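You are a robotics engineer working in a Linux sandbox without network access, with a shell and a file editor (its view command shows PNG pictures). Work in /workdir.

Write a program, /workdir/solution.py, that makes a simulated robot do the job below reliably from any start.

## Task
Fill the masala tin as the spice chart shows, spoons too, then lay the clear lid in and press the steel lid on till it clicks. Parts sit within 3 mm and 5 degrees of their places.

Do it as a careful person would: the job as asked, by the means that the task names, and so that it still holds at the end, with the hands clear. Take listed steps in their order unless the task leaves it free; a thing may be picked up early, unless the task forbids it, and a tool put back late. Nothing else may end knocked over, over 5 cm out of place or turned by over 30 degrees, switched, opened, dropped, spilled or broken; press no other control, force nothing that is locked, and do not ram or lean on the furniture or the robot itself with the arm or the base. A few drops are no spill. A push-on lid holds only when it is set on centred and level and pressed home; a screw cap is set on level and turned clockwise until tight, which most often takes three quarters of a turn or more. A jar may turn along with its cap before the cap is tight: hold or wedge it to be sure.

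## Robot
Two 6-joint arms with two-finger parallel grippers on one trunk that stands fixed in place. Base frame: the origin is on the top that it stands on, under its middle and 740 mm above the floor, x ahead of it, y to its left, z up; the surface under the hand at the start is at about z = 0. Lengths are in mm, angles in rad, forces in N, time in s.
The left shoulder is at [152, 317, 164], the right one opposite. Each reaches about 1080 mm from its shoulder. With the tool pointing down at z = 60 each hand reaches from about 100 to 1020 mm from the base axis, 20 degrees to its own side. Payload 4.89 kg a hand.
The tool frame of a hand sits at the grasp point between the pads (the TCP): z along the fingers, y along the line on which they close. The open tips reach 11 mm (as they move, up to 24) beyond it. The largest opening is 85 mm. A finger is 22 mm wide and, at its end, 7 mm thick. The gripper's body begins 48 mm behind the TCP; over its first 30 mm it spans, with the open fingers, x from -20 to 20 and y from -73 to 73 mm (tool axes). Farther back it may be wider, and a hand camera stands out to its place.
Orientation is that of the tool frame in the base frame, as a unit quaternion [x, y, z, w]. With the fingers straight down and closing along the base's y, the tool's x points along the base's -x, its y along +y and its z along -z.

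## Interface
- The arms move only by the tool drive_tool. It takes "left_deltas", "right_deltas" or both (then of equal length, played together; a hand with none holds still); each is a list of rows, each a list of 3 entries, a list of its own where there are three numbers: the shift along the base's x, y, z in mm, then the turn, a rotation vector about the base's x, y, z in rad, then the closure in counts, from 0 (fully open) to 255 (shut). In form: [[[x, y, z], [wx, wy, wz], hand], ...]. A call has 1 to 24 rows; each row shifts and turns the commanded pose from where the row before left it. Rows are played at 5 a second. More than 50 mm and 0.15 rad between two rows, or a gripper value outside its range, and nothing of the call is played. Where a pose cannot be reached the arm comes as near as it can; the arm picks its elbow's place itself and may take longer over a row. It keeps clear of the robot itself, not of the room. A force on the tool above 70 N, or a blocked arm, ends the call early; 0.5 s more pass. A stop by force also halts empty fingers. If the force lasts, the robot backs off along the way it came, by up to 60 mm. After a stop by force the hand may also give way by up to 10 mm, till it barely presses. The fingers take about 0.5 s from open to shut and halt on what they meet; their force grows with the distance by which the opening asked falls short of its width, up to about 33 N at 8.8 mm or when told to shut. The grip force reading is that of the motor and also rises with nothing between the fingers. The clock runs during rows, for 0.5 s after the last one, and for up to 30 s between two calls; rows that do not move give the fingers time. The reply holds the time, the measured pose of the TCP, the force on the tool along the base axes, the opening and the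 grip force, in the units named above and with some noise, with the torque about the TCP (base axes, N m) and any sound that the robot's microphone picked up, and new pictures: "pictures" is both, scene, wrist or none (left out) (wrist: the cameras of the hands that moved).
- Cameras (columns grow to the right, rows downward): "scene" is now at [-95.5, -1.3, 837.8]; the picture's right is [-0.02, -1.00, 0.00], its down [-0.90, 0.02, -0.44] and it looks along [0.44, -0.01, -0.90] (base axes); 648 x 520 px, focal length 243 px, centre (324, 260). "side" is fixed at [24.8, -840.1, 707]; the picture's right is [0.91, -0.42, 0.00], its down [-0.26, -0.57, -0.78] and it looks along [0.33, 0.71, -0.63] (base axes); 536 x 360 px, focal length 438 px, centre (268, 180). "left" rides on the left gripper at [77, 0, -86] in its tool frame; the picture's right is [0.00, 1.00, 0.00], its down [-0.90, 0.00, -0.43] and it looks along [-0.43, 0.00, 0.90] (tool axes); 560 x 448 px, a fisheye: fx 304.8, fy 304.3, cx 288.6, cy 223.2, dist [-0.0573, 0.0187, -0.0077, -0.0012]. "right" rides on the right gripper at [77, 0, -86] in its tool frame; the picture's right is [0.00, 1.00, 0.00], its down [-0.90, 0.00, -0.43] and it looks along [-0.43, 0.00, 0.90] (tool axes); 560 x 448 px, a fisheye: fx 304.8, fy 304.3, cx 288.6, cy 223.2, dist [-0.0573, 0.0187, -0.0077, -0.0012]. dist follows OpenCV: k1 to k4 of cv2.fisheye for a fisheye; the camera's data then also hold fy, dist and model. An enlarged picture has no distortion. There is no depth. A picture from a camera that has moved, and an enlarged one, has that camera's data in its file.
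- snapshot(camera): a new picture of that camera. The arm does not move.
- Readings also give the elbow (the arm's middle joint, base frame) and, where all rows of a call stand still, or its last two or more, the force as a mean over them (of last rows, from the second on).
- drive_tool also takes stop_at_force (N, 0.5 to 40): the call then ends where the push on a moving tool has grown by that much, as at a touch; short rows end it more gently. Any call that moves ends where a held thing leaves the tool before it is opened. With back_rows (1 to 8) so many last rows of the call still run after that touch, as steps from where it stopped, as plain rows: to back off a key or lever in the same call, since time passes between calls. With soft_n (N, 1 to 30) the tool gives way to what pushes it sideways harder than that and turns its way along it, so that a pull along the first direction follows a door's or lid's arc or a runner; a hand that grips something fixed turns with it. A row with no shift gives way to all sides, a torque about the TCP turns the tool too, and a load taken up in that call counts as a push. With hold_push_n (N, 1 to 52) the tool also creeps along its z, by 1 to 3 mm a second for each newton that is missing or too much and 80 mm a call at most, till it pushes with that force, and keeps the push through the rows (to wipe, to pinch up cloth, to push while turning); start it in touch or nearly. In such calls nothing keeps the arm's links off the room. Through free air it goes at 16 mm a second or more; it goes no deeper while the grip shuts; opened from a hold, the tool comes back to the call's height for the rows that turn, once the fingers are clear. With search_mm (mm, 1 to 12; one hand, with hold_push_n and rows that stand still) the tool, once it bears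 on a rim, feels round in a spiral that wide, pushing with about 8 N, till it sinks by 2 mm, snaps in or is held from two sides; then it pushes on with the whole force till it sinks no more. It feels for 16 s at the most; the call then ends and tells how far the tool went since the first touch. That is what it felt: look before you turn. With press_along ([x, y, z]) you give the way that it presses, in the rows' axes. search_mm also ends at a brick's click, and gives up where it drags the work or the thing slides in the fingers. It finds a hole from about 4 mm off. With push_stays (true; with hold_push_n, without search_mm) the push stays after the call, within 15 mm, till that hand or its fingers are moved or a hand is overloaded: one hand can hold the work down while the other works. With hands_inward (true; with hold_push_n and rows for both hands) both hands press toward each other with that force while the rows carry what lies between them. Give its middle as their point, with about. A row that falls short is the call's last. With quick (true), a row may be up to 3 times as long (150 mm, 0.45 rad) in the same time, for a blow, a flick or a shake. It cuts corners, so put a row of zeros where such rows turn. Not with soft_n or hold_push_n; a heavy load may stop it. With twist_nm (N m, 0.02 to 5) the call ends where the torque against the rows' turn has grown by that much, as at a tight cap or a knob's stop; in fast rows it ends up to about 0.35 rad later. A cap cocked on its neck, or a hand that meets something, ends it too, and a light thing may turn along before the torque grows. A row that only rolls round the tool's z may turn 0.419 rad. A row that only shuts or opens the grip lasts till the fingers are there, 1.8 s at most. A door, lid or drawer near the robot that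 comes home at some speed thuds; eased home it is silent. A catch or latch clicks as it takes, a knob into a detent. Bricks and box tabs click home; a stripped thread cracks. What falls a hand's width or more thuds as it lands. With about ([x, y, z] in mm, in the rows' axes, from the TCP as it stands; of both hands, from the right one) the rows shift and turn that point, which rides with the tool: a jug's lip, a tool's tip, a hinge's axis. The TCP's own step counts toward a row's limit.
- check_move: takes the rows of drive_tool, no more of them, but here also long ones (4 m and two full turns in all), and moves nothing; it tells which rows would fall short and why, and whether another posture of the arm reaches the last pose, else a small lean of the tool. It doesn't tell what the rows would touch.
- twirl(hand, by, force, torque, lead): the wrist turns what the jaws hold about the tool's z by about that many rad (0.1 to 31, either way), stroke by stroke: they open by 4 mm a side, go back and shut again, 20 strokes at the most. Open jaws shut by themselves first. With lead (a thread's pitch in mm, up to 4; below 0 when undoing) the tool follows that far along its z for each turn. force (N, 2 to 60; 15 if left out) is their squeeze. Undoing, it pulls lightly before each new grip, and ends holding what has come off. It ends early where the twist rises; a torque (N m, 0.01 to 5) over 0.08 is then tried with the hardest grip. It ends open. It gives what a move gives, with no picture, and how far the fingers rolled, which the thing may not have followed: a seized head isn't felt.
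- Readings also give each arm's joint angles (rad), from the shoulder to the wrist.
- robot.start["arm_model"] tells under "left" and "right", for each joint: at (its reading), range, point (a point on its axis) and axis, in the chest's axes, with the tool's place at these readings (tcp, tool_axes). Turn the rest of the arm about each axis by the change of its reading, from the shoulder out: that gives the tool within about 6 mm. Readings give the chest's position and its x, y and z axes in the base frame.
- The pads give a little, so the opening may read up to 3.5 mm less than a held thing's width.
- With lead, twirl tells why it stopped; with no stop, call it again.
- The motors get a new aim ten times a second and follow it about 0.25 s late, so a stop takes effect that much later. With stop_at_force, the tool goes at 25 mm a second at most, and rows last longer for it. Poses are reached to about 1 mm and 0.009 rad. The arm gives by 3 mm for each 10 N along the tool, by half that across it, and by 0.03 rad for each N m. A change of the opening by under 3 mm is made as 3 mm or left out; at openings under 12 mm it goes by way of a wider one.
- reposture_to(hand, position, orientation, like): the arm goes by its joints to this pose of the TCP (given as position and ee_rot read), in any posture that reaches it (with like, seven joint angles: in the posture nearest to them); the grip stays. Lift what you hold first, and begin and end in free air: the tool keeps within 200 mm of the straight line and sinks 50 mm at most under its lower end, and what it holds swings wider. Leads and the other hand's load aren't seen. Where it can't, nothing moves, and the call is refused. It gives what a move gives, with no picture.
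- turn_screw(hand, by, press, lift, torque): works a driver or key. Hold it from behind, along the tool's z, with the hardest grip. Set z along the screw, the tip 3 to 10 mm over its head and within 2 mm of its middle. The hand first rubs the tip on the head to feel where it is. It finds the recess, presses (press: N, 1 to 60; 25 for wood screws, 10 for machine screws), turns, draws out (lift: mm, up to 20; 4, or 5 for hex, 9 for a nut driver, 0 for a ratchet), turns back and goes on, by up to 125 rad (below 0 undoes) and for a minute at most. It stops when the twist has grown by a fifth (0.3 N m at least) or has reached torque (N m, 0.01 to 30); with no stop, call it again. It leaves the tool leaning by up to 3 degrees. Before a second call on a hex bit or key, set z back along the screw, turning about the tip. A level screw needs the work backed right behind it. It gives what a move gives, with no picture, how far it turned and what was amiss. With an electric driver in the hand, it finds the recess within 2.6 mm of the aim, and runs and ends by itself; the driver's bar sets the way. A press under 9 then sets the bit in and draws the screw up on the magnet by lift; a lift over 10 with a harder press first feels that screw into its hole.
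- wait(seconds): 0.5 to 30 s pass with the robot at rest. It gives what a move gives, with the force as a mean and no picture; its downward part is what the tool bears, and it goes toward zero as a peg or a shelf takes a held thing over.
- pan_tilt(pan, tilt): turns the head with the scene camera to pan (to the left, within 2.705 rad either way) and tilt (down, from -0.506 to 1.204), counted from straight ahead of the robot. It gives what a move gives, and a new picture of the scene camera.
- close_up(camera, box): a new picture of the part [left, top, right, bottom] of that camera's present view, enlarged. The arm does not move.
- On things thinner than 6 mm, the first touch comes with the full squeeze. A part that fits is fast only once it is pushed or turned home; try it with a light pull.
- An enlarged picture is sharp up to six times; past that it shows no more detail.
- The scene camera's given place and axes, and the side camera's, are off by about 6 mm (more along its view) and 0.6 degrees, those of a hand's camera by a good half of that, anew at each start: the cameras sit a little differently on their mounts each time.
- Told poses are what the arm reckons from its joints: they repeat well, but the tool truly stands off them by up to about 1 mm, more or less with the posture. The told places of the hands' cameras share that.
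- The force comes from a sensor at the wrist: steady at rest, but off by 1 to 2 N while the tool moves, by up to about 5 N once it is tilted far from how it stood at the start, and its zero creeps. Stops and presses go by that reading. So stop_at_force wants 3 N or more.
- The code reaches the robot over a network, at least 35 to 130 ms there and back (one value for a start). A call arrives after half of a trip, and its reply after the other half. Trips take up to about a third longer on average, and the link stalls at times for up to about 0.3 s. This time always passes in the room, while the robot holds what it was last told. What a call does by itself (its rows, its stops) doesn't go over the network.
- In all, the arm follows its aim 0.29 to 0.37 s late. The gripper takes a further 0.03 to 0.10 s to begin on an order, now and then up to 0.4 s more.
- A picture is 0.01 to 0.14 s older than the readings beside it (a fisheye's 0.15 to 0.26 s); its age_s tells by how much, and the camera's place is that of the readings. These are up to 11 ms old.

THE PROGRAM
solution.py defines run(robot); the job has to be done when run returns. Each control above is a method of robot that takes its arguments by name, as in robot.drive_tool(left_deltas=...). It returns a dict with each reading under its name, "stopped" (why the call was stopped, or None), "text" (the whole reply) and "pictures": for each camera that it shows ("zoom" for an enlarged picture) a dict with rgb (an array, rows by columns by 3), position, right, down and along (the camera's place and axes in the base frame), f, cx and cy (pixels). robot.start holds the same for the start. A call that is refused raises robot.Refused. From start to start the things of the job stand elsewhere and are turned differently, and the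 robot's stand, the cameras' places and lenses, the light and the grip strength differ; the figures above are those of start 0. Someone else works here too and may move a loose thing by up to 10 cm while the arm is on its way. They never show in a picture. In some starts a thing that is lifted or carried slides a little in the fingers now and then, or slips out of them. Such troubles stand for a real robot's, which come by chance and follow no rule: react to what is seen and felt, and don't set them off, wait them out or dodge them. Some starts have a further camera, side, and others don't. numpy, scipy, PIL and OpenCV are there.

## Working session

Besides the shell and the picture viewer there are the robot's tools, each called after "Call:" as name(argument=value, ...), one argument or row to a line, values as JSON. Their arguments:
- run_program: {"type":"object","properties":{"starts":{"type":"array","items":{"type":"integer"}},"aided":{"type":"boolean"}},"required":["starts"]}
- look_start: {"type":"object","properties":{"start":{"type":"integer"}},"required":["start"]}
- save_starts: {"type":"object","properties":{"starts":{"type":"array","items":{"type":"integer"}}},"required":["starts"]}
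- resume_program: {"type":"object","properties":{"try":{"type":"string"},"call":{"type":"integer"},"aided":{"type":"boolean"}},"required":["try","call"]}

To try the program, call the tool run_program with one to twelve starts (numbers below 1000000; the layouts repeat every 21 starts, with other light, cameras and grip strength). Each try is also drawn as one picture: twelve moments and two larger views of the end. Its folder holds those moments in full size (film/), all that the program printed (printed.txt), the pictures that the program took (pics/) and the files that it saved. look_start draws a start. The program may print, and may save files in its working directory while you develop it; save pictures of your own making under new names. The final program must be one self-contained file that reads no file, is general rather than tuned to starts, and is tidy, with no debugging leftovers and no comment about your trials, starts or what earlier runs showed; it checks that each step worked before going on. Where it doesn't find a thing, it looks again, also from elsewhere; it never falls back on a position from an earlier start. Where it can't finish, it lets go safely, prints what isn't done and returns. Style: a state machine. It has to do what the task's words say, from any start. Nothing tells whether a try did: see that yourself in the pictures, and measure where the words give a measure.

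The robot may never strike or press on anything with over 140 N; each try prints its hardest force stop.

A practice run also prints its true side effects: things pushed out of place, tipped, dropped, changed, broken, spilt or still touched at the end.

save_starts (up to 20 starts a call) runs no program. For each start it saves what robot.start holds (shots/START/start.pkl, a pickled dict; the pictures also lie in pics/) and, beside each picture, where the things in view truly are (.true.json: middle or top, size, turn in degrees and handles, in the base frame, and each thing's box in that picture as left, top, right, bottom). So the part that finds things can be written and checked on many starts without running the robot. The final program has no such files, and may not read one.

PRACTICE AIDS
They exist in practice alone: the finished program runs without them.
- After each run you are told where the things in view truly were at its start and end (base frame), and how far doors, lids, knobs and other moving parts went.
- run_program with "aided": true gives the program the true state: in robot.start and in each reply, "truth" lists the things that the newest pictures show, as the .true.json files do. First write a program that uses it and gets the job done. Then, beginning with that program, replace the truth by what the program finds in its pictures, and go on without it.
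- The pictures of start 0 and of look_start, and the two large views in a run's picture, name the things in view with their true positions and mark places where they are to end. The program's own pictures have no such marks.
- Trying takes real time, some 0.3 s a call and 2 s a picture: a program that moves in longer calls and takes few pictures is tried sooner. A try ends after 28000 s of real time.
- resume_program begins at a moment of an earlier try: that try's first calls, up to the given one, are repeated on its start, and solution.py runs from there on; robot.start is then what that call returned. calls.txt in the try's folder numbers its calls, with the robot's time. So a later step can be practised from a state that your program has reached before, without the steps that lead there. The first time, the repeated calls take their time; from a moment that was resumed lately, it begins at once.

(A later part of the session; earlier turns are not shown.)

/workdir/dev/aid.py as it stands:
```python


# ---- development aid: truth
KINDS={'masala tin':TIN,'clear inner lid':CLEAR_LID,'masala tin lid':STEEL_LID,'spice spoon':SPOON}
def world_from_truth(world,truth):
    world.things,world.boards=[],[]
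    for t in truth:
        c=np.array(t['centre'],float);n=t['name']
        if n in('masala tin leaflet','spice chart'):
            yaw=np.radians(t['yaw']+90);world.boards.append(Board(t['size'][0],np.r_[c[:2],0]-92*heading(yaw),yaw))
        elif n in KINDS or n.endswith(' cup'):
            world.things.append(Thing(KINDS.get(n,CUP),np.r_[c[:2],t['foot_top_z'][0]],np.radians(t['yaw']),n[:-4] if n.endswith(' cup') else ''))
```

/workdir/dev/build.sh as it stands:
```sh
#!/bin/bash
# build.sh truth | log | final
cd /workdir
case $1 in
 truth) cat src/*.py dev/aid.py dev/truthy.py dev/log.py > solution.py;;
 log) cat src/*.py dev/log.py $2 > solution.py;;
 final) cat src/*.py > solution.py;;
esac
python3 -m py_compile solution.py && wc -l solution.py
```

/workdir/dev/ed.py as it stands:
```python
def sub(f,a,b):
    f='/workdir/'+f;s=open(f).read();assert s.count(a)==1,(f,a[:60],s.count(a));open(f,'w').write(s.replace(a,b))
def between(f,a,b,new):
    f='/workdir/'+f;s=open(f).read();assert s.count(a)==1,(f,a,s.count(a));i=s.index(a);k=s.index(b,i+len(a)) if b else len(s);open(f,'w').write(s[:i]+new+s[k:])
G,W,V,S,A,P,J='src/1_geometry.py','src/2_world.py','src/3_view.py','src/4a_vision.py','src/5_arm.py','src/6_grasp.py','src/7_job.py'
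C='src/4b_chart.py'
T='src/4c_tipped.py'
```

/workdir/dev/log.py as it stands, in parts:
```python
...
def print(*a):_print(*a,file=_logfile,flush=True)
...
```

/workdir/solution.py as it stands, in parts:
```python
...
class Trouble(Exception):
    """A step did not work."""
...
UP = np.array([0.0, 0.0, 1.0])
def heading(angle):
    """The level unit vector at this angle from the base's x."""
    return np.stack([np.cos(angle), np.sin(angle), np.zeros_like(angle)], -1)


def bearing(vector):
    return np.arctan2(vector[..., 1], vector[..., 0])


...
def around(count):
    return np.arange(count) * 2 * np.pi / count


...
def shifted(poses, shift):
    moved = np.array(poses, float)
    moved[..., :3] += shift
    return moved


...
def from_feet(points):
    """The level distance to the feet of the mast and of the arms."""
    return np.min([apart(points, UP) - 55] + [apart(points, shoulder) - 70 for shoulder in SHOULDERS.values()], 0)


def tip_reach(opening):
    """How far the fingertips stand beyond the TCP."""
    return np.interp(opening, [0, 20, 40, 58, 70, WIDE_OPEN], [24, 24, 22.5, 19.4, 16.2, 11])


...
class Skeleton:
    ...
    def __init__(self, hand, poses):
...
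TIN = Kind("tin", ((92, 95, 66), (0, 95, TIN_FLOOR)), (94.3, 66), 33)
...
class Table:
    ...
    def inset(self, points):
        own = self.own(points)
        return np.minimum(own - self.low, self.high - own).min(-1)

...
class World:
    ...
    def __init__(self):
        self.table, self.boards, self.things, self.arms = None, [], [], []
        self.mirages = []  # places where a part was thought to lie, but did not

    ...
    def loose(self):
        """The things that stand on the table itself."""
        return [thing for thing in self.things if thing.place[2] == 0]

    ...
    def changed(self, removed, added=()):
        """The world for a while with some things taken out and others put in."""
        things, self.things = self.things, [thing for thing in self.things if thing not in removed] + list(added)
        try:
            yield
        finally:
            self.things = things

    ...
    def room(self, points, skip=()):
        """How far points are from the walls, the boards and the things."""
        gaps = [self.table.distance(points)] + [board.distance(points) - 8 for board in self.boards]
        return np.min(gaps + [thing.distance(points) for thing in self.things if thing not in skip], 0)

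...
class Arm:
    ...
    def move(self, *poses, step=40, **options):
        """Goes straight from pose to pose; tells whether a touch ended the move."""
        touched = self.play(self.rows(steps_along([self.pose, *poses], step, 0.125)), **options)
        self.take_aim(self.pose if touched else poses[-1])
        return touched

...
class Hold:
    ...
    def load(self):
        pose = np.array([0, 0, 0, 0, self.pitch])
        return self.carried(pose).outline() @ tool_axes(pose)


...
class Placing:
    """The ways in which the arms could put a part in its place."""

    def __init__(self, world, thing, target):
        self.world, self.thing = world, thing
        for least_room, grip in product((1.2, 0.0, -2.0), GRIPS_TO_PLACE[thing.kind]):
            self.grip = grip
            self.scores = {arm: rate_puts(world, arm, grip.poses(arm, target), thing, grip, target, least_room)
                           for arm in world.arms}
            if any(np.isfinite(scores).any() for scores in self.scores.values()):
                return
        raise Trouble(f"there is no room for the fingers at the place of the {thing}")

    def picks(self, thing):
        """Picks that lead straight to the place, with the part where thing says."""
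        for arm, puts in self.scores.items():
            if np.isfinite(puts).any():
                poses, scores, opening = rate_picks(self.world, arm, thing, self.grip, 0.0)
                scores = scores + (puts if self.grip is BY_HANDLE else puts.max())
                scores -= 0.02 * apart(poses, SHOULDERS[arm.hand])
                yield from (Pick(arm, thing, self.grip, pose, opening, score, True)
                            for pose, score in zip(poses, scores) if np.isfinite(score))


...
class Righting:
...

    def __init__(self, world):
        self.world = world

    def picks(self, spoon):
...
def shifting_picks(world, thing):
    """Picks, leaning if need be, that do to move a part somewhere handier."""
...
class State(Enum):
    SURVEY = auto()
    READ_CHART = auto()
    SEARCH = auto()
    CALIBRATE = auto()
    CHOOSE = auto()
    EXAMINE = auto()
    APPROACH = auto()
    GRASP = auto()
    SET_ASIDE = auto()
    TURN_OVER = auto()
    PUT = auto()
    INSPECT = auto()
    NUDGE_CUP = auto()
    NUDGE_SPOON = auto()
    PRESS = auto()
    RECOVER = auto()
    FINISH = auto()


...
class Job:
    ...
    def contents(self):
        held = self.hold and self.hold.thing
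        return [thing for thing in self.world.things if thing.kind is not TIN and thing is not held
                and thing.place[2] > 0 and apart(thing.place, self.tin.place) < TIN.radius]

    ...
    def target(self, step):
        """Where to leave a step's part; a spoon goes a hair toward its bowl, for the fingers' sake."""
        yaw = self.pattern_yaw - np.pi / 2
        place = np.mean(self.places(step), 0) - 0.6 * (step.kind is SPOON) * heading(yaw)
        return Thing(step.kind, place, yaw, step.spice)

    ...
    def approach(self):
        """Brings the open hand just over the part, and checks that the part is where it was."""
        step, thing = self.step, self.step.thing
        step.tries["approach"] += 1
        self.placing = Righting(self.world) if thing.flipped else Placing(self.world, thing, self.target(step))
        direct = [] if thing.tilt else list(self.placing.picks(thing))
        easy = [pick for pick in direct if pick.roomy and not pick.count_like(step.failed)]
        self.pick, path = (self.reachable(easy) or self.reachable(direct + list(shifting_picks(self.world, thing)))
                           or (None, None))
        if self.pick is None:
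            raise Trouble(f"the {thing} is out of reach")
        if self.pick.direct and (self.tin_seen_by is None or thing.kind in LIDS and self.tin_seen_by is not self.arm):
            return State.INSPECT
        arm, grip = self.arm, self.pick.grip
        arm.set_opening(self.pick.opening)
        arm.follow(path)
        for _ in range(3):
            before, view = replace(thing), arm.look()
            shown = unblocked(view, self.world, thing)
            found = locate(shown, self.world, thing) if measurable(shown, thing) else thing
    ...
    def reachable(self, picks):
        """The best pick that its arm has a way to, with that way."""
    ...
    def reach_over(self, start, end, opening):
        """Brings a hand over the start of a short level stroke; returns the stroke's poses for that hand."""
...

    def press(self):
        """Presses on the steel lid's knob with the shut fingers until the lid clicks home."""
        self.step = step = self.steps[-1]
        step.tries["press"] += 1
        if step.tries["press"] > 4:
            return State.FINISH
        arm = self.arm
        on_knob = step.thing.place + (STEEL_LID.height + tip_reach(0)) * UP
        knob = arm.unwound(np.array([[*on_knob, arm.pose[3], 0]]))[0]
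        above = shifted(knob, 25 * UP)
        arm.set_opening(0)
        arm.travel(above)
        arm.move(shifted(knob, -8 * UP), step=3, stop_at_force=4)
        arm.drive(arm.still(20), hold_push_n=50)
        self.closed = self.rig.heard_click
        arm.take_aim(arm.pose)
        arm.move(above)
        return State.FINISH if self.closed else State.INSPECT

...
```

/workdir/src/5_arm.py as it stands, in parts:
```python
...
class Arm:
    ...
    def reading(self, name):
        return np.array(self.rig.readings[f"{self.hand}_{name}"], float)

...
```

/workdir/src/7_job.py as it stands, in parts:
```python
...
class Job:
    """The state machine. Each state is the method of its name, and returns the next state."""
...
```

```bash
cd /workdir/dev && python3 - <<'E'
from ed import *
sub(P,'''    """The ways in which the arms could put a part in its place."""
''','''    """The ways in which the arms could put a part in its place; ease is the best one's score, or -inf."""
''')
sub(P,'''            if any(np.isfinite(scores).any() for scores in self.scores.values()):
                return
        raise Trouble(f"there is no room for the fingers at the place of the {thing}")
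''','''            self.ease = np.max(list(self.scores.values()))
            if np.isfinite(self.ease):
                break
''')
sub(P,'''        self.world, self.thing = world, thing
''','''        self.world = world
''')
sub(P,'''    def __init__(self, world):
        self.world = world
''','''    def __init__(self, world):
        self.world, self.ease = world, 0.0
''')
sub(J,'''    TURN_OVER = auto()
''','''    TURN_OVER = auto()
    SLIDE_TIN = auto()
''')
between(J,'''        self.pick, path = (self.reachable(easy)''','''        if self.pick.direct and (self.tin_seen_by''','''        way = np.isfinite(self.placing.ease) and (
            self.reachable(easy) or self.reachable(direct + list(shifting_picks(self.world, thing))))
        if not way:
            step.tries["reach"] += 1
            if step.tries["reach"] in (2, 4) and thing in self.world.loose():
                return State.SLIDE_TIN
            raise Trouble(f"the {thing} or its place is out of reach")
        self.pick, path = way
''')
sub(J,'''    def press(self):
''','''    def ease_after(self, shift):
        """How easily the step's part could be taken and placed with the tin shifted."""
        world, thing, parts = self.world, self.step.thing, [self.tin, *self.contents()]
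        track = np.linspace(0, shift, 4)[1:] + self.tin.place + 2 * UP
        if np.min([world.room(track, parts), world.table.inset(track), from_feet(track)]) < TIN.radius + 4:
            return -np.inf
        with world.changed(parts, [replace(part, place=part.place + shift) for part in parts]):
            placing = Placing(world, thing, self.target(self.step))
            picks = list(placing.picks(thing)) or shifting_picks(world, thing)
            return placing.ease + max((pick.score for pick in picks), default=-np.inf)

    def slide_tin(self):
        """Draws the tin a little way to a handier spot, with the shut fingertips hooked behind its wall."""
        ways, stroke = heading(around(12)), 35
        eases = [self.ease_after(stroke * way) for way in ways]
        if not np.isfinite(max(eases)):
            raise Trouble("there is no handier spot for the tin")
        way, height = ways[np.argmax(eases)], TIN.height - 8 + tip_reach(0)
        start = np.r_[self.tin.place + (TIN.radius - 25) * way + height * UP, bearing(way) + np.pi / 2, 0]
        start, end = self.reach_over(start, shifted(start, (stroke + 12) * way), 0)
        if not self.arm.move(start, step=5, stop_at_force=5):
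            self.arm.move(end, step=3, stop_at_force=15)
        return State.INSPECT

    def press(self):
''')
E
./build.sh log; cat > mk94.py <<'E'
from t_94 import *
D=[pickle.loads(d) for d in pickle.load(open('/workdir/runs/064_start94/dumps.pkl','rb'))]
d=[d for d in D if sum(t[1][2]>0 for t in d['things'])==7][0]
tin=[t for t in d['things'] if t[0]=='tin'][0];sh=np.array([254,228,0])-tin[1]
for t in d['things']:
    if t[0] in('tin','cup'):t[1][:]+=sh
open('/workdir/solution.py','a').write('\nRESUME=%r\n'%pickle.dumps(d))
E
python3 mk94.py
```

```text
2413 solution.py
```

Call:
resume_program(
  try="063_start94",
  call=341,
  aided=true,
)

```text
start 94: the program ran to its end; ended at 1030 s after 297 calls; force stops 0; side effects: none; picture: runs/068_start94/film.png
truly, at the start (base frame, mm): masala tin middle [294.0, 186.0, 33.0], turned -94.0 degrees; salt cup middle [451.0, -55.0, 20.0], turned -132.0 degrees; turmeric cup middle [211.0, 24.0, 20.0], turned -84.0 degrees; mustard cup middle [30.0, 263.0, 20.0], turned -58.0 degrees; coriander cup middle [132.0, 142.0, 20.0], turned -78.0 degrees; chilli cup middle [375.0, 339.0, 20.0], turned -152.0 degrees; cardamom cup middle [475.0, 235.0, 20.0], turned -153.0 degrees; cumin cup middle [325.0, 13.0, 20.0], turned 77.0 degrees; spice spoon middle [153.0, 323.0, 5.0], turned -175.0 degrees; spice spoon middle [457.0, 431.0, 5.0], turned -117.0 degrees; clear inner lid middle [297.0, 555.0, 9.0], turned 82.0 degrees; masala tin lid middle [180.0, -216.0, 18.0], turned -155.0 degrees; masala tin leaflet middle [655.0, 418.0, 133.0], turned -92.0 degrees; spice chart middle [619.0, -42.0, 133.0], turned -93.0 degrees
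truly, at the end (base frame, mm): masala tin middle [277.0, 229.0, 33.0], turned -94.0 degrees; salt cup middle [277.0, 229.0, 24.0], turned -107.0 degrees; turmeric cup middle [215.0, 232.0, 24.0], turned -87.0 degrees; mustard cup middle [243.0, 178.0, 24.0], turned -15.0 degrees; coriander cup middle [304.0, 175.0, 24.0], turned -134.0 degrees; chilli cup middle [336.0, 226.0, 24.0], turned -154.0 degrees; cardamom cup middle [310.0, 279.0, 24.0], turned 102.0 degrees; cumin cup middle [250.0, 283.0, 24.0], turned 6.0 degrees; spice spoon middle [336.0, 226.0, 33.0], turned -93.0 degrees; spice spoon middle [216.0, 233.0, 33.0], turned -94.0 degrees; clear inner lid middle [276.0, 229.0, 53.0], turned 9.0 degrees; masala tin lid middle [277.0, 229.0, 72.0], turned -64.0 degrees; masala tin leaflet middle [655.0, 418.0, 133.0], turned -92.0 degrees
JUDGE salt 0.0 ring [1.5 0.2 0.9 1.7 0.2 0.6] yaw -3.3 spoons [(1.5, 0, 33.0), (0.8, -1, 33.0)] lids [(1.0, 53.0), (0.0, 72.0)] tilts []
closed True troubles ['the spoon or its place is out of reach'] tries salt cup:ap2pu1nu1 mustard cup:ap2pu1nu1 turmeric cup:ap1pu1nu1 coriander cup:ap1pu1nu1 chilli cup:ap1pu1nu1 cumin cup:ap1pu1nu1 chilli spoon:ap4re2pu1nu1 turmeric spoon:ap1pu1nu1
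```

```bash
cd /workdir && grep -v trim runs/068_start94/log.txt | cut -c1-210 | (head -22; echo ...; tail -14)
```

```text
[259] t553 cpu4.7 approach chilli spoon 
approach: the spoon or its place is out of reach
   forget spoon [153.  323.8   0. ]
[259] t553 cpu0.0 recover chilli spoon 
[259] t560 cpu0.9 search chilli spoon tin[254. 228.] cup[315. 223.] cup[281. 173.] cup[227. 283.] cup[288. 278.] cup[194. 232.] ste[ 180. -217.] cup[253. 227.] cup[220. 178.] cle[295. 555.] spo[456. 432.] spo[1
[262] t560 cpu4.4 approach chilli spoon 
[262] t602 cpu34.6 slide_tin chilli spoon 
   locate tin [254. 228.   0.] -> [275.1 228.7   0. ] view 1
[267] t613 cpu0.5 inspect chilli spoon saltcu:1.5 mustcu:2.4 turmcu:1.7 coricu:1.8 chilcu:1.1 cumicu:1.8 cardcu:0.7
[276] t629 cpu0.1 nudge_cup mustard cup 
[285] t640 cpu0.4 inspect mustard cup saltcu:1.7 mustcu:1.1 turmcu:1.8 coricu:1.8 chilcu:0.9 cumicu:1.8 cardcu:0.7
[294] t658 cpu0.1 nudge_cup salt cup 
[305] t669 cpu0.4 inspect salt cup saltcu:0.6 mustcu:1.0 turmcu:1.7 coricu:1.9 chilcu:1.1 cumicu:1.8 cardcu:0.7
[314] t682 cpu0.1 nudge_cup turmeric cup 
[322] t692 cpu0.4 inspect turmeric cup saltcu:0.4 mustcu:1.1 turmcu:0.6 coricu:1.9 chilcu:0.9 cumicu:1.8 cardcu:0.6
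[330] t709 cpu0.1 nudge_cup coriander cup 
[339] t722 cpu0.4 inspect coriander cup saltcu:0.6 mustcu:1.0 turmcu:0.7 coricu:0.2 chilcu:1.0 cumicu:2.1 cardcu:0.7
[348] t737 cpu0.1 nudge_cup cumin cup 
[357] t742 cpu0.2 inspect cumin cup saltcu:1.2 mustcu:1.4 turmcu:0.2 coricu:0.5 chilcu:1.4 cumicu:0.2 cardcu:0.6
[362] t751 cpu4.9 approach chilli spoon left [169.1 320.2  28.4 144.  -27. ] w20 a-11 o26 direct False s-42
[366] t757 cpu0.1 grasp chilli spoon w 19.9
   lower short -0.6 above [0.3 0.4] xy err [0.4 0.2] F [-1.2 -2.4  1.1]
...
```

```bash
cd /workdir && grep -v trim runs/068_start94/log.txt | cut -c1-210 | tail -18; cd dev; python3 - <<'E'
from ed import *
sub(J,'TIN.height - 8 + tip_reach(0)','TIN.height - 15 + tip_reach(0)')
sub(J,'(stroke + 12) * way','(stroke + 10) * way')
sub(J,'''self.arm.move(end, step=3, stop_at_force=15)''','''self.arm.move(end, step=2, stop_at_force=25)''')
E
cat > x_sl.py <<'E'
_in=Job.inspect
def _i(self):
    print('F',self.arm.reading('force'));_in(self);return State.FINISH
Job.inspect=_i
E
./build.sh log dev/x_sl.py; python3 mk94.py
```

```text
[500] t962 cpu0.1 grasp steel lid w 30.0
   lower short -0.1 above [ 0.3 -0.1] xy err [-0.  -0.1] F [-0.1  0.2  1.1]
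[505] t968 cpu0.3 set_aside steel lid 
[510] t968 cpu0.4 approach steel lid right [ 200.  -190.1   42.3   30.     0. ] w29 a0 o64 direct True s42
[511] t975 cpu0.2 inspect steel lid saltcu:0.7 mustcu:0.9 turmcu:1.3 coricu:0.9 chilcu:1.4 cumicu:0.2 cardcu:0.9 chilsp:0.6/-0.2deg turmsp:0.8/-0.6deg cl:1.1
[516] t981 cpu0.6 approach steel lid right [ 199.6 -190.6   42.3   30.     0. ] w29 a0 o64 direct True s42
[520] t987 cpu0.1 grasp steel lid w 29.6
   lower short 1.6 above [ 0.2 -0.1] xy err [0.3 0.3] F [0.8 0.8 1. ]
[524] t1002 cpu0.5 put steel lid 
[535] t1004 cpu0.2 inspect steel lid saltcu:0.7 mustcu:0.9 turmcu:1.3 coricu:0.9 chilcu:1.4 cumicu:0.2 cardcu:0.9 chilsp:0.6/-0.2deg turmsp:0.8/-0.6deg cl:1.1 st:0.0
   STOP call 549 press F 27 None {}
   STOP call 550 press F 32 None {}
   STOP call 551 press F 35 None {}
   STOP call 552 press F 39 None {}
   TEXT ["right joints allow a turn about the tool's z of: [1.92, -1.92]", 'heard: snap']
[539] t1024 cpu0.1 press steel lid 
The tin is filled and closed.
[553] t1029 cpu0.0 finish steel lid 
2417 solution.py
```

Call:
resume_program(
  try="063_start94",
  call=341,
  aided=true,
)

```text
start 94: the program ran to its end; ended at 619 s after 19 calls; force stops 0; side effects: none; picture: runs/069_start94/film.png
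truly, at the start (base frame, mm): masala tin middle [294.0, 186.0, 33.0], turned -94.0 degrees; salt cup middle [451.0, -55.0, 20.0], turned -132.0 degrees; turmeric cup middle [211.0, 24.0, 20.0], turned -84.0 degrees; mustard cup middle [30.0, 263.0, 20.0], turned -58.0 degrees; coriander cup middle [132.0, 142.0, 20.0], turned -78.0 degrees; chilli cup middle [375.0, 339.0, 20.0], turned -152.0 degrees; cardamom cup middle [475.0, 235.0, 20.0], turned -153.0 degrees; cumin cup middle [325.0, 13.0, 20.0], turned 77.0 degrees; spice spoon middle [153.0, 323.0, 5.0], turned -175.0 degrees; spice spoon middle [457.0, 431.0, 5.0], turned -117.0 degrees; clear inner lid middle [297.0, 555.0, 9.0], turned 82.0 degrees; masala tin lid middle [180.0, -216.0, 18.0], turned -155.0 degrees; masala tin leaflet middle [655.0, 418.0, 133.0], turned -92.0 degrees; spice chart middle [619.0, -42.0, 133.0], turned -93.0 degrees
truly, at the end (base frame, mm): masala tin middle [290.0, 230.0, 33.0], turned -95.0 degrees; salt cup middle [287.0, 230.0, 24.0], turned -110.0 degrees; turmeric cup middle [227.0, 236.0, 24.0], turned -88.0 degrees; mustard cup middle [251.0, 181.0, 24.0], turned -18.0 degrees; coriander cup middle [312.0, 174.0, 24.0], turned -135.0 degrees; chilli cup middle [347.0, 223.0, 24.0], turned -152.0 degrees; cardamom cup middle [322.0, 279.0, 24.0], turned 101.0 degrees; cumin cup middle [261.0, 285.0, 24.0], turned 4.0 degrees; spice spoon middle [153.0, 323.0, 5.0], turned -175.0 degrees; spice spoon middle [457.0, 431.0, 5.0], turned -117.0 degrees; clear inner lid middle [297.0, 555.0, 9.0], turned 82.0 degrees; masala tin lid middle [180.0, -216.0, 18.0], turned -155.0 degrees; masala tin leaflet middle [655.0, 418.0, 133.0], turned -92.0 degrees
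JUDGE salt 3.0 ring [3.3 2.9 3.6 2.8 4.2 3.4] yaw -5.8 spoons [(116.0, -79, 5.0), (233.0, -21, 5.0)] lids [(325.1, 9.0), (459.4, 18.0)] tilts []
closed False troubles ['the spoon or its place is out of reach'] tries chilli spoon:ap2re2
```

```bash
cd /workdir && grep -v trim runs/069_start94/log.txt | cut -c1-210 | tail -8
```

```text
[259] t560 cpu0.9 search chilli spoon tin[254. 228.] cup[315. 223.] cup[281. 173.] cup[227. 283.] cup[288. 278.] cup[194. 232.] ste[ 180. -217.] cup[253. 227.] cup[220. 178.] cle[295. 555.] spo[456. 432.] spo[1
[262] t560 cpu4.4 approach chilli spoon 
[262] t604 cpu33.6 slide_tin chilli spoon 
F [-2.8 -0.1  0.4]
   locate tin [254. 228.   0.] -> [289.3 230.4   0. ] view 1
[267] t614 cpu0.4 inspect chilli spoon saltcu:3.0 mustcu:4.5 turmcu:3.0 coricu:4.4 chilcu:3.3 cumicu:2.0 cardcu:1.5
Not done: place the salt cup, place the mustard cup, place the turmeric cup, place the coriander cup, place the chilli cup, place the cumin cup, place the chilli spoon, place the turmeric spoon, place the clear
[275] t618 cpu0.0 finish chilli spoon 
```

```bash
cd /workdir && ls && cat dev/build.sh && wc -l src/* && awk 'length>120' src/* | head
```

```text
__pycache__
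dev
pics
runs
shots
solution.py
src
src_051
src_061
src_063
start0
v
#!/bin/bash
# build.sh truth | log | final
cd /workdir
case $1 in
 truth) cat src/*.py dev/aid.py dev/truthy.py dev/log.py > solution.py;;
 log) cat src/*.py dev/log.py $2 > solution.py;;
 final) cat src/*.py > solution.py;;
esac
python3 -m py_compile solution.py && wc -l solution.py
   195 src/1_geometry.py
   237 src/2_world.py
   139 src/3_view.py
   263 src/4a_vision.py
    76 src/4b_chart.py
   143 src/4c_tipped.py
   251 src/5_arm.py
   279 src/6_grasp.py
   715 src/7_job.py
  2298 total
```

```bash
cd /workdir && cat src/7_job.py | head -520
```

```text
# ---------------------------------------------------------------------------------- the job

SLOT_ORDER = (0, 3, 4, 2, 1, 5, 6)  # the leaflet's order; 0 is the middle, then clockwise from the far side


class State(Enum):
    SURVEY = auto()
    READ_CHART = auto()
    SEARCH = auto()
    CALIBRATE = auto()
    CHOOSE = auto()
    EXAMINE = auto()
    APPROACH = auto()
    GRASP = auto()
    SET_ASIDE = auto()
    TURN_OVER = auto()
    SLIDE_TIN = auto()
    PUT = auto()
    INSPECT = auto()
    NUDGE_CUP = auto()
    NUDGE_SPOON = auto()
    PRESS = auto()
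    RECOVER = auto()
    FINISH = auto()


@dataclass(eq=False)
class Step:
    """One part to be put in its place; slot is where that is on the chart."""
    kind: Kind
    spice: str = ""
    slot: int = 0
    thing: Thing = None
    tries: Counter = field(default_factory=Counter)
    failed: list = field(default_factory=list)

    def __str__(self):
        return f"{self.spice} {self.kind.name}".strip()


class Job:
    """The state machine. Each state is the method of its name, and returns the next state."""

    def __init__(self, robot):
        self.rig = Rig(robot)
        self.world = self.rig.world
        self.arm = self.world.arms[0]
        self.steps, self.step = [], None
        self.pattern_yaw = 0.0
        self.rough_boards, self.calibration_views = [], []
        self.closed = False
        self.placing = self.pick = self.hold = None
        self.last_seen = self.tin_seen_by = None
        self.strayed = set()  # kinds of which a part has gone missing above the table
        self.troubles = []

    def run(self):
        state = State.SURVEY
        for _ in range(600):
            if state is State.FINISH:
                break
            try:
                state = getattr(self, state.name.lower())()
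            except (Trouble, ValueError, IndexError) as trouble:  # a fit with too little to go on raises the last two
                print(f"{state.name.lower()}: {trouble}")
                self.troubles.append(trouble)
                state = State.RECOVER if len(self.troubles) < 25 else State.FINISH
        self.finish()

    # What is where

    @property
    def tin(self):
        return self.world.all(TIN)[0]

    @property
    def calibrated(self):
        return all(arm.camera_error is not None for arm in self.world.arms)

    def contents(self):
        held = self.hold and self.hold.thing
        return [thing for thing in self.world.things if thing.kind is not TIN and thing is not held
                and thing.place[2] > 0 and apart(thing.place, self.tin.place) < TIN.radius]

    def missing(self):
        kinds = COUNTS if self.calibrated else [TIN]
        return [kind for kind in kinds if len(self.world.all(kind)) < COUNTS[kind]]

    def fallen(self):
        return [thing for thing in self.world.things if thing.fallen]

    def places(self, step):
        """Where a step's part belongs in the tin and, for a spoon, also the middle of its cup."""
        way = heading(self.pattern_yaw - (step.slot - 1) * np.pi / 3)
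        place = self.tin.place + (RING_RADIUS if step.slot else 0) * way
        if step.kind is not SPOON:
            return [place + SEATS[TIN, step.kind] * UP]
        cups = [cup.place for cup in self.world.all(CUP) if apart(cup.place, place) < 10]
        return [middle + SPICE_TOP * UP for middle in [place + TIN_FLOOR * UP, *cups]]

    def target(self, step):
        """Where to leave a step's part; a spoon goes a hair toward its bowl, for the fingers' sake."""
        yaw = self.pattern_yaw - np.pi / 2
        place = np.mean(self.places(step), 0) - 0.6 * (step.kind is SPOON) * heading(yaw)
        return Thing(step.kind, place, yaw, step.spice)

    def slide_target(self, step):
        """Where to slide a step's part, if at all: to its place or, for a spoon, to where the fingers fit round it."""
        thing = step.thing
        if step.kind not in LIDS and not thing.upset and length(thing.place - self.target(step).place) < 15:
            return self.target(step)
        for cup in self.world.all(CUP):
            place = cup.place + SPICE_TOP * UP - 3 * heading(thing.yaw)
            if step.kind is SPOON and not thing.tilt and 2 < length(thing.place - place) < 18:
                return replace(thing, place=place)
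        return None

    def is_placed(self, step):
        """Whether a step's part is in its place; the margins widen once it has been corrected a few times."""
        if step.thing is None or step.thing.place[2] != self.target(step).place[2]:
            return False
        patience = min(step.tries["nudge"] + max(step.tries["put"] - 1, 0), 3) / 3
        margin = {CUP: 1.6 + 1.1 * patience, SPOON: 1.9 + patience}.get(step.kind, 4.5)
        askew = step.kind is SPOON and abs(wrap(step.thing.yaw - self.target(step).yaw)) > 0.045 + 0.035 * patience
        return not askew and all(apart(step.thing.place, place) < margin for place in self.places(step))

    def use(self, arm):
        """Makes this the working arm, with the other one out of its way."""
        if arm is not self.arm:
            self.arm.park()
            self.arm = arm

    def look_at(self, aim, distance, arms=None, turn=None, pitch=0.0):
        """Brings a hand over a point and returns its view; turn asks for a turn of the wrist."""
        yaws, pitches = np.array(list(product(around(24), np.radians([0, 20, -20, 35, -35, 50])))).T
        options = []
        for arm in arms or self.world.arms:
            poses = arm.unwound(backed_off(np.column_stack([np.tile(aim, (len(yaws), 1)), yaws, pitches]), distance))
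            room, own = self.world.margins(arm, poses, WIDE_OPEN)
            own = np.minimum(own, self.world.margins(arm, poses, WIDE_OPEN, sight_line(distance))[1] + 10)
            costs = 0.2 * effort(poses, arm.pose) if turn is None else 90 * np.abs(twist(arm.hand, poses) - turn)
            costs += 400 * np.abs(pitches - pitch)
            options += [(cost + 60 * (arm is not self.arm), arm, pose)
                        for cost, pose, fits in zip(costs, poses, (room > 12) & (own > 0)) if fits]
        for _, arm, pose in sorted(options, key=lambda option: option[0])[:4]:
            self.use(arm)
            path = arm.route(pose)
            if path:
                arm.follow(path)
                if arm.opening < WIDE_OPEN - 5:
                    arm.set_opening(WIDE_OPEN)
                return arm.look()
        return None

    def scene(self, pan=0.0, tilt=1.15):
        return self.rig.view(self.rig.call("pan_tilt", pan=pan, tilt=tilt)["pictures"]["scene"])

    def close_up(self, scene, points):
        """The scene camera's enlarged view of these points."""
        pixels = np.clip(scene.project(points), 0, scene.sight.shape[::-1])
        box = [*pixels.min(0).tolist(), *pixels.max(0).tolist()]
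        return self.rig.view(self.rig.call("close_up", camera="scene", box=box)["pictures"]["zoom"])

    def note_table(self, view, kinds=COUNTS):
        for thing in take_stock(view, self.world, kinds, self.strayed):
            self.forget(thing)

    def note_tin(self, view, weight=1.0):
        """Measures the tin and what shows in it, which counts with this weight; returns what was not found."""
        tin, contents = self.tin, sorted(self.contents(), key=lambda thing: -thing.place[2])
        lids = [thing for thing in contents if thing.kind in LIDS]
        landmark = lids[0] if lids and lids[0].kind is STEEL_LID else tin
        found = locate(view, self.world, landmark, [tin, *contents])
        if found is None:
            return [landmark]
        shift = (found.place - tin.place) * [1, 1, 0]
        for thing in (tin, *contents):
            thing.place = thing.place + shift
        landmark.place, unseen = found.place, []
        for thing in [] if self.hold else lids[:1] or contents:
            found = measure(view, thing)
            if found is None:
                unseen.append(thing)
            else:
                thing.place = thing.place + weight * (found.place - thing.place)
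                thing.yaw += weight * wrap(found.yaw - thing.yaw)
        return unseen

    def suspect(self, view):
        """Marks the likeliest place at which a strayed part may lie askew, to be examined."""
        kinds = [kind for kind in self.missing() if kind in self.strayed]
        if kinds and TIN not in self.missing() and not self.fallen():
            places = [np.r_[place[:2], 20] for place in (self.last_seen, self.tin.place, *odd_spots(view, self.world))
                      if all(apart(place, mirage) > 50 for mirage in self.world.mirages)]
            places.sort(key=lambda place: apart(place, self.last_seen))
            self.world.things += [Thing(kinds[0], place, fallen=True) for place in places[:1]]

    def forget(self, thing):
        """Strikes a part that is not where it was from the world, together with what lay in it."""
        self.last_seen = thing.place
        inside = [other for other in self.world.things if (thing.kind, other.kind) in SEATS
                  and other.place[2] > thing.place[2] and apart(other.place, thing.place) < thing.kind.radius]
        self.strike([thing, *inside])

    def strike(self, lost):
        self.strayed |= {thing.kind for thing in lost if thing.place[2] > 0 or thing.fallen or thing.upset}
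        self.world.things = [thing for thing in self.world.things if thing not in lost]
        for step in self.steps:
            if step.thing in lost:
                step.thing = None

    # The states

    def survey(self):
        """Finds the table and its walls, and clears the arms away from the view."""
        self.world.table = find_table([self.scene()])
        for arm in self.world.arms:
            arm.set_opening(WIDE_OPEN)
            arm.choose_rest()
        self.world.table = find_table([self.scene(0.5), self.scene()])
        self.pattern_yaw = self.world.table.yaw
        return State.READ_CHART

    def read_chart(self):
        """Finds the two boards and turns the chart into the list of steps."""
        for pan in (self.world.table.yaw, self.world.table.yaw - 0.4, self.world.table.yaw + 0.4):
            scene = self.scene(pan, 0.9)
            self.world.boards = self.rough_boards = find_boards(scene, self.world.table)
            if not self.world.boards:
                continue
            self.world.table.reach_under(self.world.boards)
            chart = self.world.boards[0]
            reading = read_chart(self.close_up(scene, chart.corners(30)), chart)
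            if reading:
                spices, with_spoon = reading
                self.steps = ([Step(CUP, spices[slot], slot) for slot in SLOT_ORDER]
                              + [Step(SPOON, spices[slot], slot) for slot in with_spoon]
                              + [Step(CLEAR_LID), Step(STEEL_LID)])
                return State.SEARCH
        raise Trouble("the spice chart could not be read")

    def search(self):
        """Looks over the table until every part is accounted for; before the calibration, only for the tin."""
        for pan in (0, 0.4, -0.4):
            if TIN in self.missing() and not self.calibrated:
                self.note_table(self.scene(pan), [TIN])
        cells = grid([-120, -760], [680, 800], 20)
        wanted = np.minimum(self.world.table.inset(cells), from_feet(cells)) > 20
        focus, spread = (np.array([280, 0]), 500) if self.last_seen is None else (self.last_seen, 120)
        for distance in (200, 140, 260):
            unseen = wanted.copy()
            for _ in range(14):
                if self.fallen() or not self.missing():
                    return State.CHOOSE if self.calibrated else State.CALIBRATE
                unseen &= self.world.room(cells + 2 * UP) > 10
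                if not unseen.any():
                    break
                need = ndimage.gaussian_filter(unseen * np.exp(-apart(cells, focus) / spread), 3) * unseen
                aim = cells[np.unravel_index(np.argmax(need), need.shape)]
                unseen[apart(cells, aim) < 50] = False
                view = self.look_at(aim, distance)
                if view is not None:
                    self.note_table(view, COUNTS if self.calibrated else [TIN])
                    self.suspect(view)
                    seen = view.without(self.world.all(TIN)).sample(cells)[1] & view.sample(cells + 40 * UP)[1]
                    seen &= view.grain(cells) < 1.1
                    unseen[ndimage.binary_erosion(seen, border_value=1)] = False
        print("Not found:", ", ".join(kind.name for kind in self.missing()))
        return State.FINISH

    def calibrate(self):
        """Learns how a hand's camera sits on its mount, from views of the tin's rim from all sides."""
        arm = min(self.world.arms, key=lambda arm: (arm.camera_error is not None, arm is not self.arm))
        sightings = []
        for turn, distance in ((2.2, 150), (1.1, 60), (0, 170), (-1.1, 60), (-2.2, 110)):
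            view = self.look_at(self.tin.place + TIN.height * UP, distance, [arm], turn)
            found = view and measure(view, self.tin, 35, least_score=0.45)
            if found:
                self.tin.place = found.place * [1, 1, 0]
                sightings.append((view, arm.axes, found))
        error, disagreement = fit_camera(sightings) if len(sightings) > 2 else (None, np.inf)
        if disagreement > 0.6 + 0.1 * len(self.troubles):
            self.forget(self.tin)
            raise Trouble("the tin did not stay in its place for the calibration")
        arm.camera_error = error
        views = [view.corrected(axes, error) for view, axes, _ in sightings]
        self.calibration_views += views
        self.world.boards = [fit_board(self.calibration_views, board) for board in self.rough_boards]
        self.note_tin(views[-1])
        for view in views:
            self.note_table(view)
        return State.CHOOSE if self.calibrated else State.CALIBRATE

    def choose(self):
        """Takes the first step that is not done."""
        if self.fallen():
            return State.EXAMINE
        if self.missing():
            return State.SEARCH
        self.strayed, self.world.mirages = set(), []
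        name_cups(self.world)
        self.bind_parts()
        covered = max([0] + [index for index, step in enumerate(self.steps)
                             if step.kind in LIDS and step.thing in self.contents()])
        open_steps = [step for step in self.steps[covered:] if not self.is_placed(step)]
        if not open_steps:
            return State.PRESS
        self.step = step = max(open_steps, key=lambda step: step.thing.upset)
        if max(step.tries["put"], step.tries["nudge"]) > 7 or step.tries["approach"] > 24:
            return State.FINISH
        if self.slide_target(step):
            return State.NUDGE_CUP if step.kind is CUP else State.NUDGE_SPOON
        return State.APPROACH

    def bind_parts(self):
        for step in self.steps:
            if step.kind is CUP:
                step.thing = next(cup for cup in self.world.all(CUP) if cup.spice == step.spice)
            elif step.thing is None:
                taken = [each.thing for each in self.steps]
                spare = [thing for thing in self.world.all(step.kind) if thing not in taken]
                step.thing = min(spare, key=lambda thing: apart(thing.place, self.target(step).place))

    def examine(self):
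        """Looks at a fallen part from several sides, to learn how it has landed."""
        thing, views = self.fallen()[0], []
        kind = thing.kind
        distance, pitch = (85, 0.0) if kind is SPOON else (110 + kind.radius / 2, -0.35)
        for turn in (2.4, 0.8, -0.8, -2.4):
            view = self.look_at(thing.place + kind.middle, distance, [self.arm] if views else None, turn, pitch)
            views += [view] if view else []
        self.strike([thing])
        found = find_askew(views, self.world, kind, thing.place, self.rig.random)
        if kind is SPOON and (not found.tilt if found else thing.place[2] == 0):
            found = side_up(views, found or thing)
        if found is None:
            self.world.mirages.append(thing.place)
        else:
            self.world.things.append(found)
        return State.CHOOSE if len(self.world.mirages) < 12 else State.FINISH

    def approach(self):
        """Brings the open hand just over the part, and checks that the part is where it was."""
        step, thing = self.step, self.step.thing
        step.tries["approach"] += 1
        self.placing = Righting(self.world) if thing.flipped else Placing(self.world, thing, self.target(step))
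        direct = [] if thing.tilt else list(self.placing.picks(thing))
        easy = [pick for pick in direct if pick.roomy and not pick.count_like(step.failed)]
        way = np.isfinite(self.placing.ease) and (
            self.reachable(easy) or self.reachable(direct + list(shifting_picks(self.world, thing))))
        if not way:
            step.tries["reach"] += 1
            if step.tries["reach"] in (2, 4) and thing in self.world.loose():
                return State.SLIDE_TIN
            raise Trouble(f"the {thing} or its place is out of reach")
        self.pick, path = way
        if self.pick.direct and (self.tin_seen_by is None or thing.kind in LIDS and self.tin_seen_by is not self.arm):
            return State.INSPECT
        arm, grip = self.arm, self.pick.grip
        arm.set_opening(self.pick.opening)
        arm.follow(path)
        for _ in range(3):
            before, view = replace(thing), arm.look()
            shown = unblocked(view, self.world, thing)
            found = locate(shown, self.world, thing) if measurable(shown, thing) else thing
            if found is None:
                step.failed.append(self.pick)
            if thing in self.contents() and (found is None or apart(found.place, thing.place) > 6):
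                return State.INSPECT
            if found is None:
                self.forget(thing)
                return State.SEARCH
            thing.place, thing.yaw = found.place, found.yaw
            self.note_table(view)
            if self.missing():
                step.failed += [self.pick] if step.tries["approach"] > 3 else []
                return State.SEARCH
            turn = wrap(thing.yaw - before.yaw) if grip.turn is not None else 0.0
            if apart(thing.place, before.place) > 12 or abs(turn) > 0.3:
                return State.CHOOSE
            self.pick.pose = grip.poses(arm, thing, self.pick.pose[4], self.pick.pose[3:4] + turn)[0]
            if apart(thing.place, before.place) < 3 and abs(turn) < 0.1:
                name_cups(self.world)
                return State.GRASP if thing.kind is not CUP or thing.spice == self.step.spice else State.CHOOSE
            arm.move(grip.hover(self.pick.pose))
        return State.CHOOSE

    def reachable(self, picks):
        """The best pick that its arm has a way to, with that way."""
        picks = [replace(pick, score=pick.score - 20 * pick.count_like(self.step.failed)) for pick in picks]
        for pick in varied(picks, 6):
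            self.use(pick.arm)
            path = pick.arm.route(pick.grip.hover(pick.pose), then=[pick.pose, shifted(pick.pose, 14 * UP)],
                                  opening=pick.opening)
            if path:
                return pick, path
        return None

    def grasp(self):
        """Lowers the fingers round the part, shuts them if it is between them, and lifts it a little."""
        arm, pick, thing = self.arm, self.pick, self.pick.thing
        hover = pick.grip.hover(pick.pose)
        if arm.move(hover, pick.pose, step=5, stop_at_force=6) and effort(arm.pose, pick.pose) > 3:
            self.step.failed.append(pick)
            arm.move(hover)
            raise Trouble(f"the fingers met something on the way to the {thing}")
        view = unblocked(arm.look(), self.world, thing)
        found = measure(view, thing) if measurable(view, thing) else thing
        if found is None or apart(found.place, thing.place) > (6 if thing.flipped else 3):
            self.step.failed.append(pick)
            arm.move(hover)
            return State.CHOOSE
        pick.pose = shifted(pick.pose, found.place - thing.place)
        thing.place = found.place
        arm.trim(pick.pose)
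        arm.set_opening(pick.grip.shut)
        if not pick.grip.holds(arm):
            self.step.failed.append(pick)
            arm.set_opening(pick.opening)
            arm.move(hover)
            raise Trouble(f"the fingers did not close on the {thing}")
        self.hold = Hold(arm, thing, pick.grip)
        if pick.direct and thing.flipped:
            return State.TURN_OVER
        by_tin = apart(thing.place, self.tin.place) < TIN.radius + thing.upset * thing.kind.radius
        lowest = thing.place[2] + thing.kind.waist - thing.kind.middle_height(thing.tilt)
        arm.move(shifted(arm.pose, max(14, by_tin * (TIN.height + 12 - lowest)) * UP), step=7)
        return State.PUT if pick.direct else State.SET_ASIDE

    def check_hold(self, view):
        """Measures how the part lies in the hand; tells whether that is still much as it was taken."""
        hold, pose = self.hold, self.arm.pose
        if not hold.grip.holds(self.arm):
            raise Trouble(f"the {hold.thing} has slipped out")
        found = measure_held(view, hold.carried(pose))
        return hold.note(found) < 4 if found else self.step.tries["put"] > 3

    def carry(self, goal, then):
        """Takes the held part to a pose, if it can without passing over other parts."""
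        hold = self.hold
        loose = [thing for thing in self.world.loose() if thing not in (hold.thing, self.tin)]

        def beside(things, poses):
            places = poses[:, :3] + turned(hold.offset, poses[:, 3])
            gaps = [apart(places, thing.place) - thing.kind.radius - hold.thing.kind.radius for thing in things]
            return np.min([*gaps, np.full(len(poses), 99)], 0)

        shunned = [] if hold.thing.kind in LIDS else [loose + [self.tin], loose + self.contents()]
        for things in (*shunned, loose, []):
            path = self.arm.route(goal, hold.load(), [hold.thing], then, partial(beside, things))
            if path:
                self.arm.follow(path, step=22)
                return True
        return False

    def lower(self, pose, beyond=4):
        """Lowers the held part until it bears on something; returns how far short of the pose that was."""
        self.arm.lift(pose[2] - beyond - self.arm.position[2], 4, stop_at_force=4)
        return self.arm.position[2] - pose[2]

    def let_go(self, opening):
        thing, found = self.hold.thing, self.hold.carried(self.arm.pose)
        self.arm.set_opening(opening)
        thing.place, thing.yaw = np.r_[found.place[:2], self.world.support(thing.kind, found.place)], found.yaw
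        thing.fallen, self.hold = thing.upset, None

    def set_aside(self):
        """Puts the held part on a free spot, to be taken again with a better grip."""
        hold = self.hold
        for _, pose in zip(range(5), spots_aside(self.world, hold, self.placing)):
            if self.carry(shifted(pose, 20 * UP), [pose, hold.grip.hover(pose)]):
                self.lower(pose, beyond=14)
                self.let_go(hold.grip.opening)
                self.arm.move(hold.grip.hover(self.arm.pose))
                return State.CHOOSE
        raise Trouble(f"there is no free spot for the {hold.thing}")

    def turn_over(self):
        """Tips a spoon that lies upside down over its bowl's edge, so that it settles the right way up."""
        arm, spoon = self.arm, self.hold.thing
        arm.move(*somersault(self.pick.pose, spoon), step=15)
        self.let_go(BY_FOOT.opening)
        self.forget(spoon)
        arm.move(shifted(arm.pose, 50 * UP), step=15)
        return State.SEARCH

    def put_poses(self, yaws=None):
        """The poses that leave the held part in its place, best first."""
        hold, target = self.hold, self.target(self.step)
        if hold.thing.kind is SPOON:
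            yaws = np.array([target.yaw - hold.turn])
        poses = hold.poses(target.place, around(240) if yaws is None else yaws)
        scores = rate_puts(self.world, self.arm, poses, hold.thing, hold.grip, target, -2.5)
        scores -= 0.4 * np.abs(poses[:, 3] - self.arm.pose[3])
        return [poses[index] for index in np.argsort(-scores) if np.isfinite(scores[index])]

    def tin_has_stayed(self, above):
        """Looks past a held lid that is about to hide the tin."""
        for side in (1, -1):
            if self.carry(shifted(above, 60 * side * heading(above[3] + np.pi / 2)), [above]):
                found = measure(self.arm.look().without([self.hold.carried(self.arm.pose)]), self.tin)
                return found is not None and apart(found.place, self.tin.place) < 4
        return True

    def wind_in(self, above):
        """Circles down past the rim of the tin, which leaves the clear lid little play; tells whether it got in."""
        turns = np.linspace(0, 2.5 * np.pi, 11)
        helix = [shifted(above, 2.2 * heading(turn) - (11 + 1.1 * turn) * UP) for turn in turns]
        return not self.arm.move(*helix, shifted(above, -21 * UP), step=4, stop_at_force=15)

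    def set_in(self, pose, above):
        """Lowers the held part from above its place, and lets go of it if it gets there."""
        arm, kind = self.arm, self.step.kind
        self.rig.heard_click = False
        short = self.lower(pose) if kind is not CLEAR_LID or self.wind_in(above) else np.inf
        if kind is STEEL_LID and 2.2 < short < 16:
            arm.feel_round()
            arm.lift(3, 3)
```

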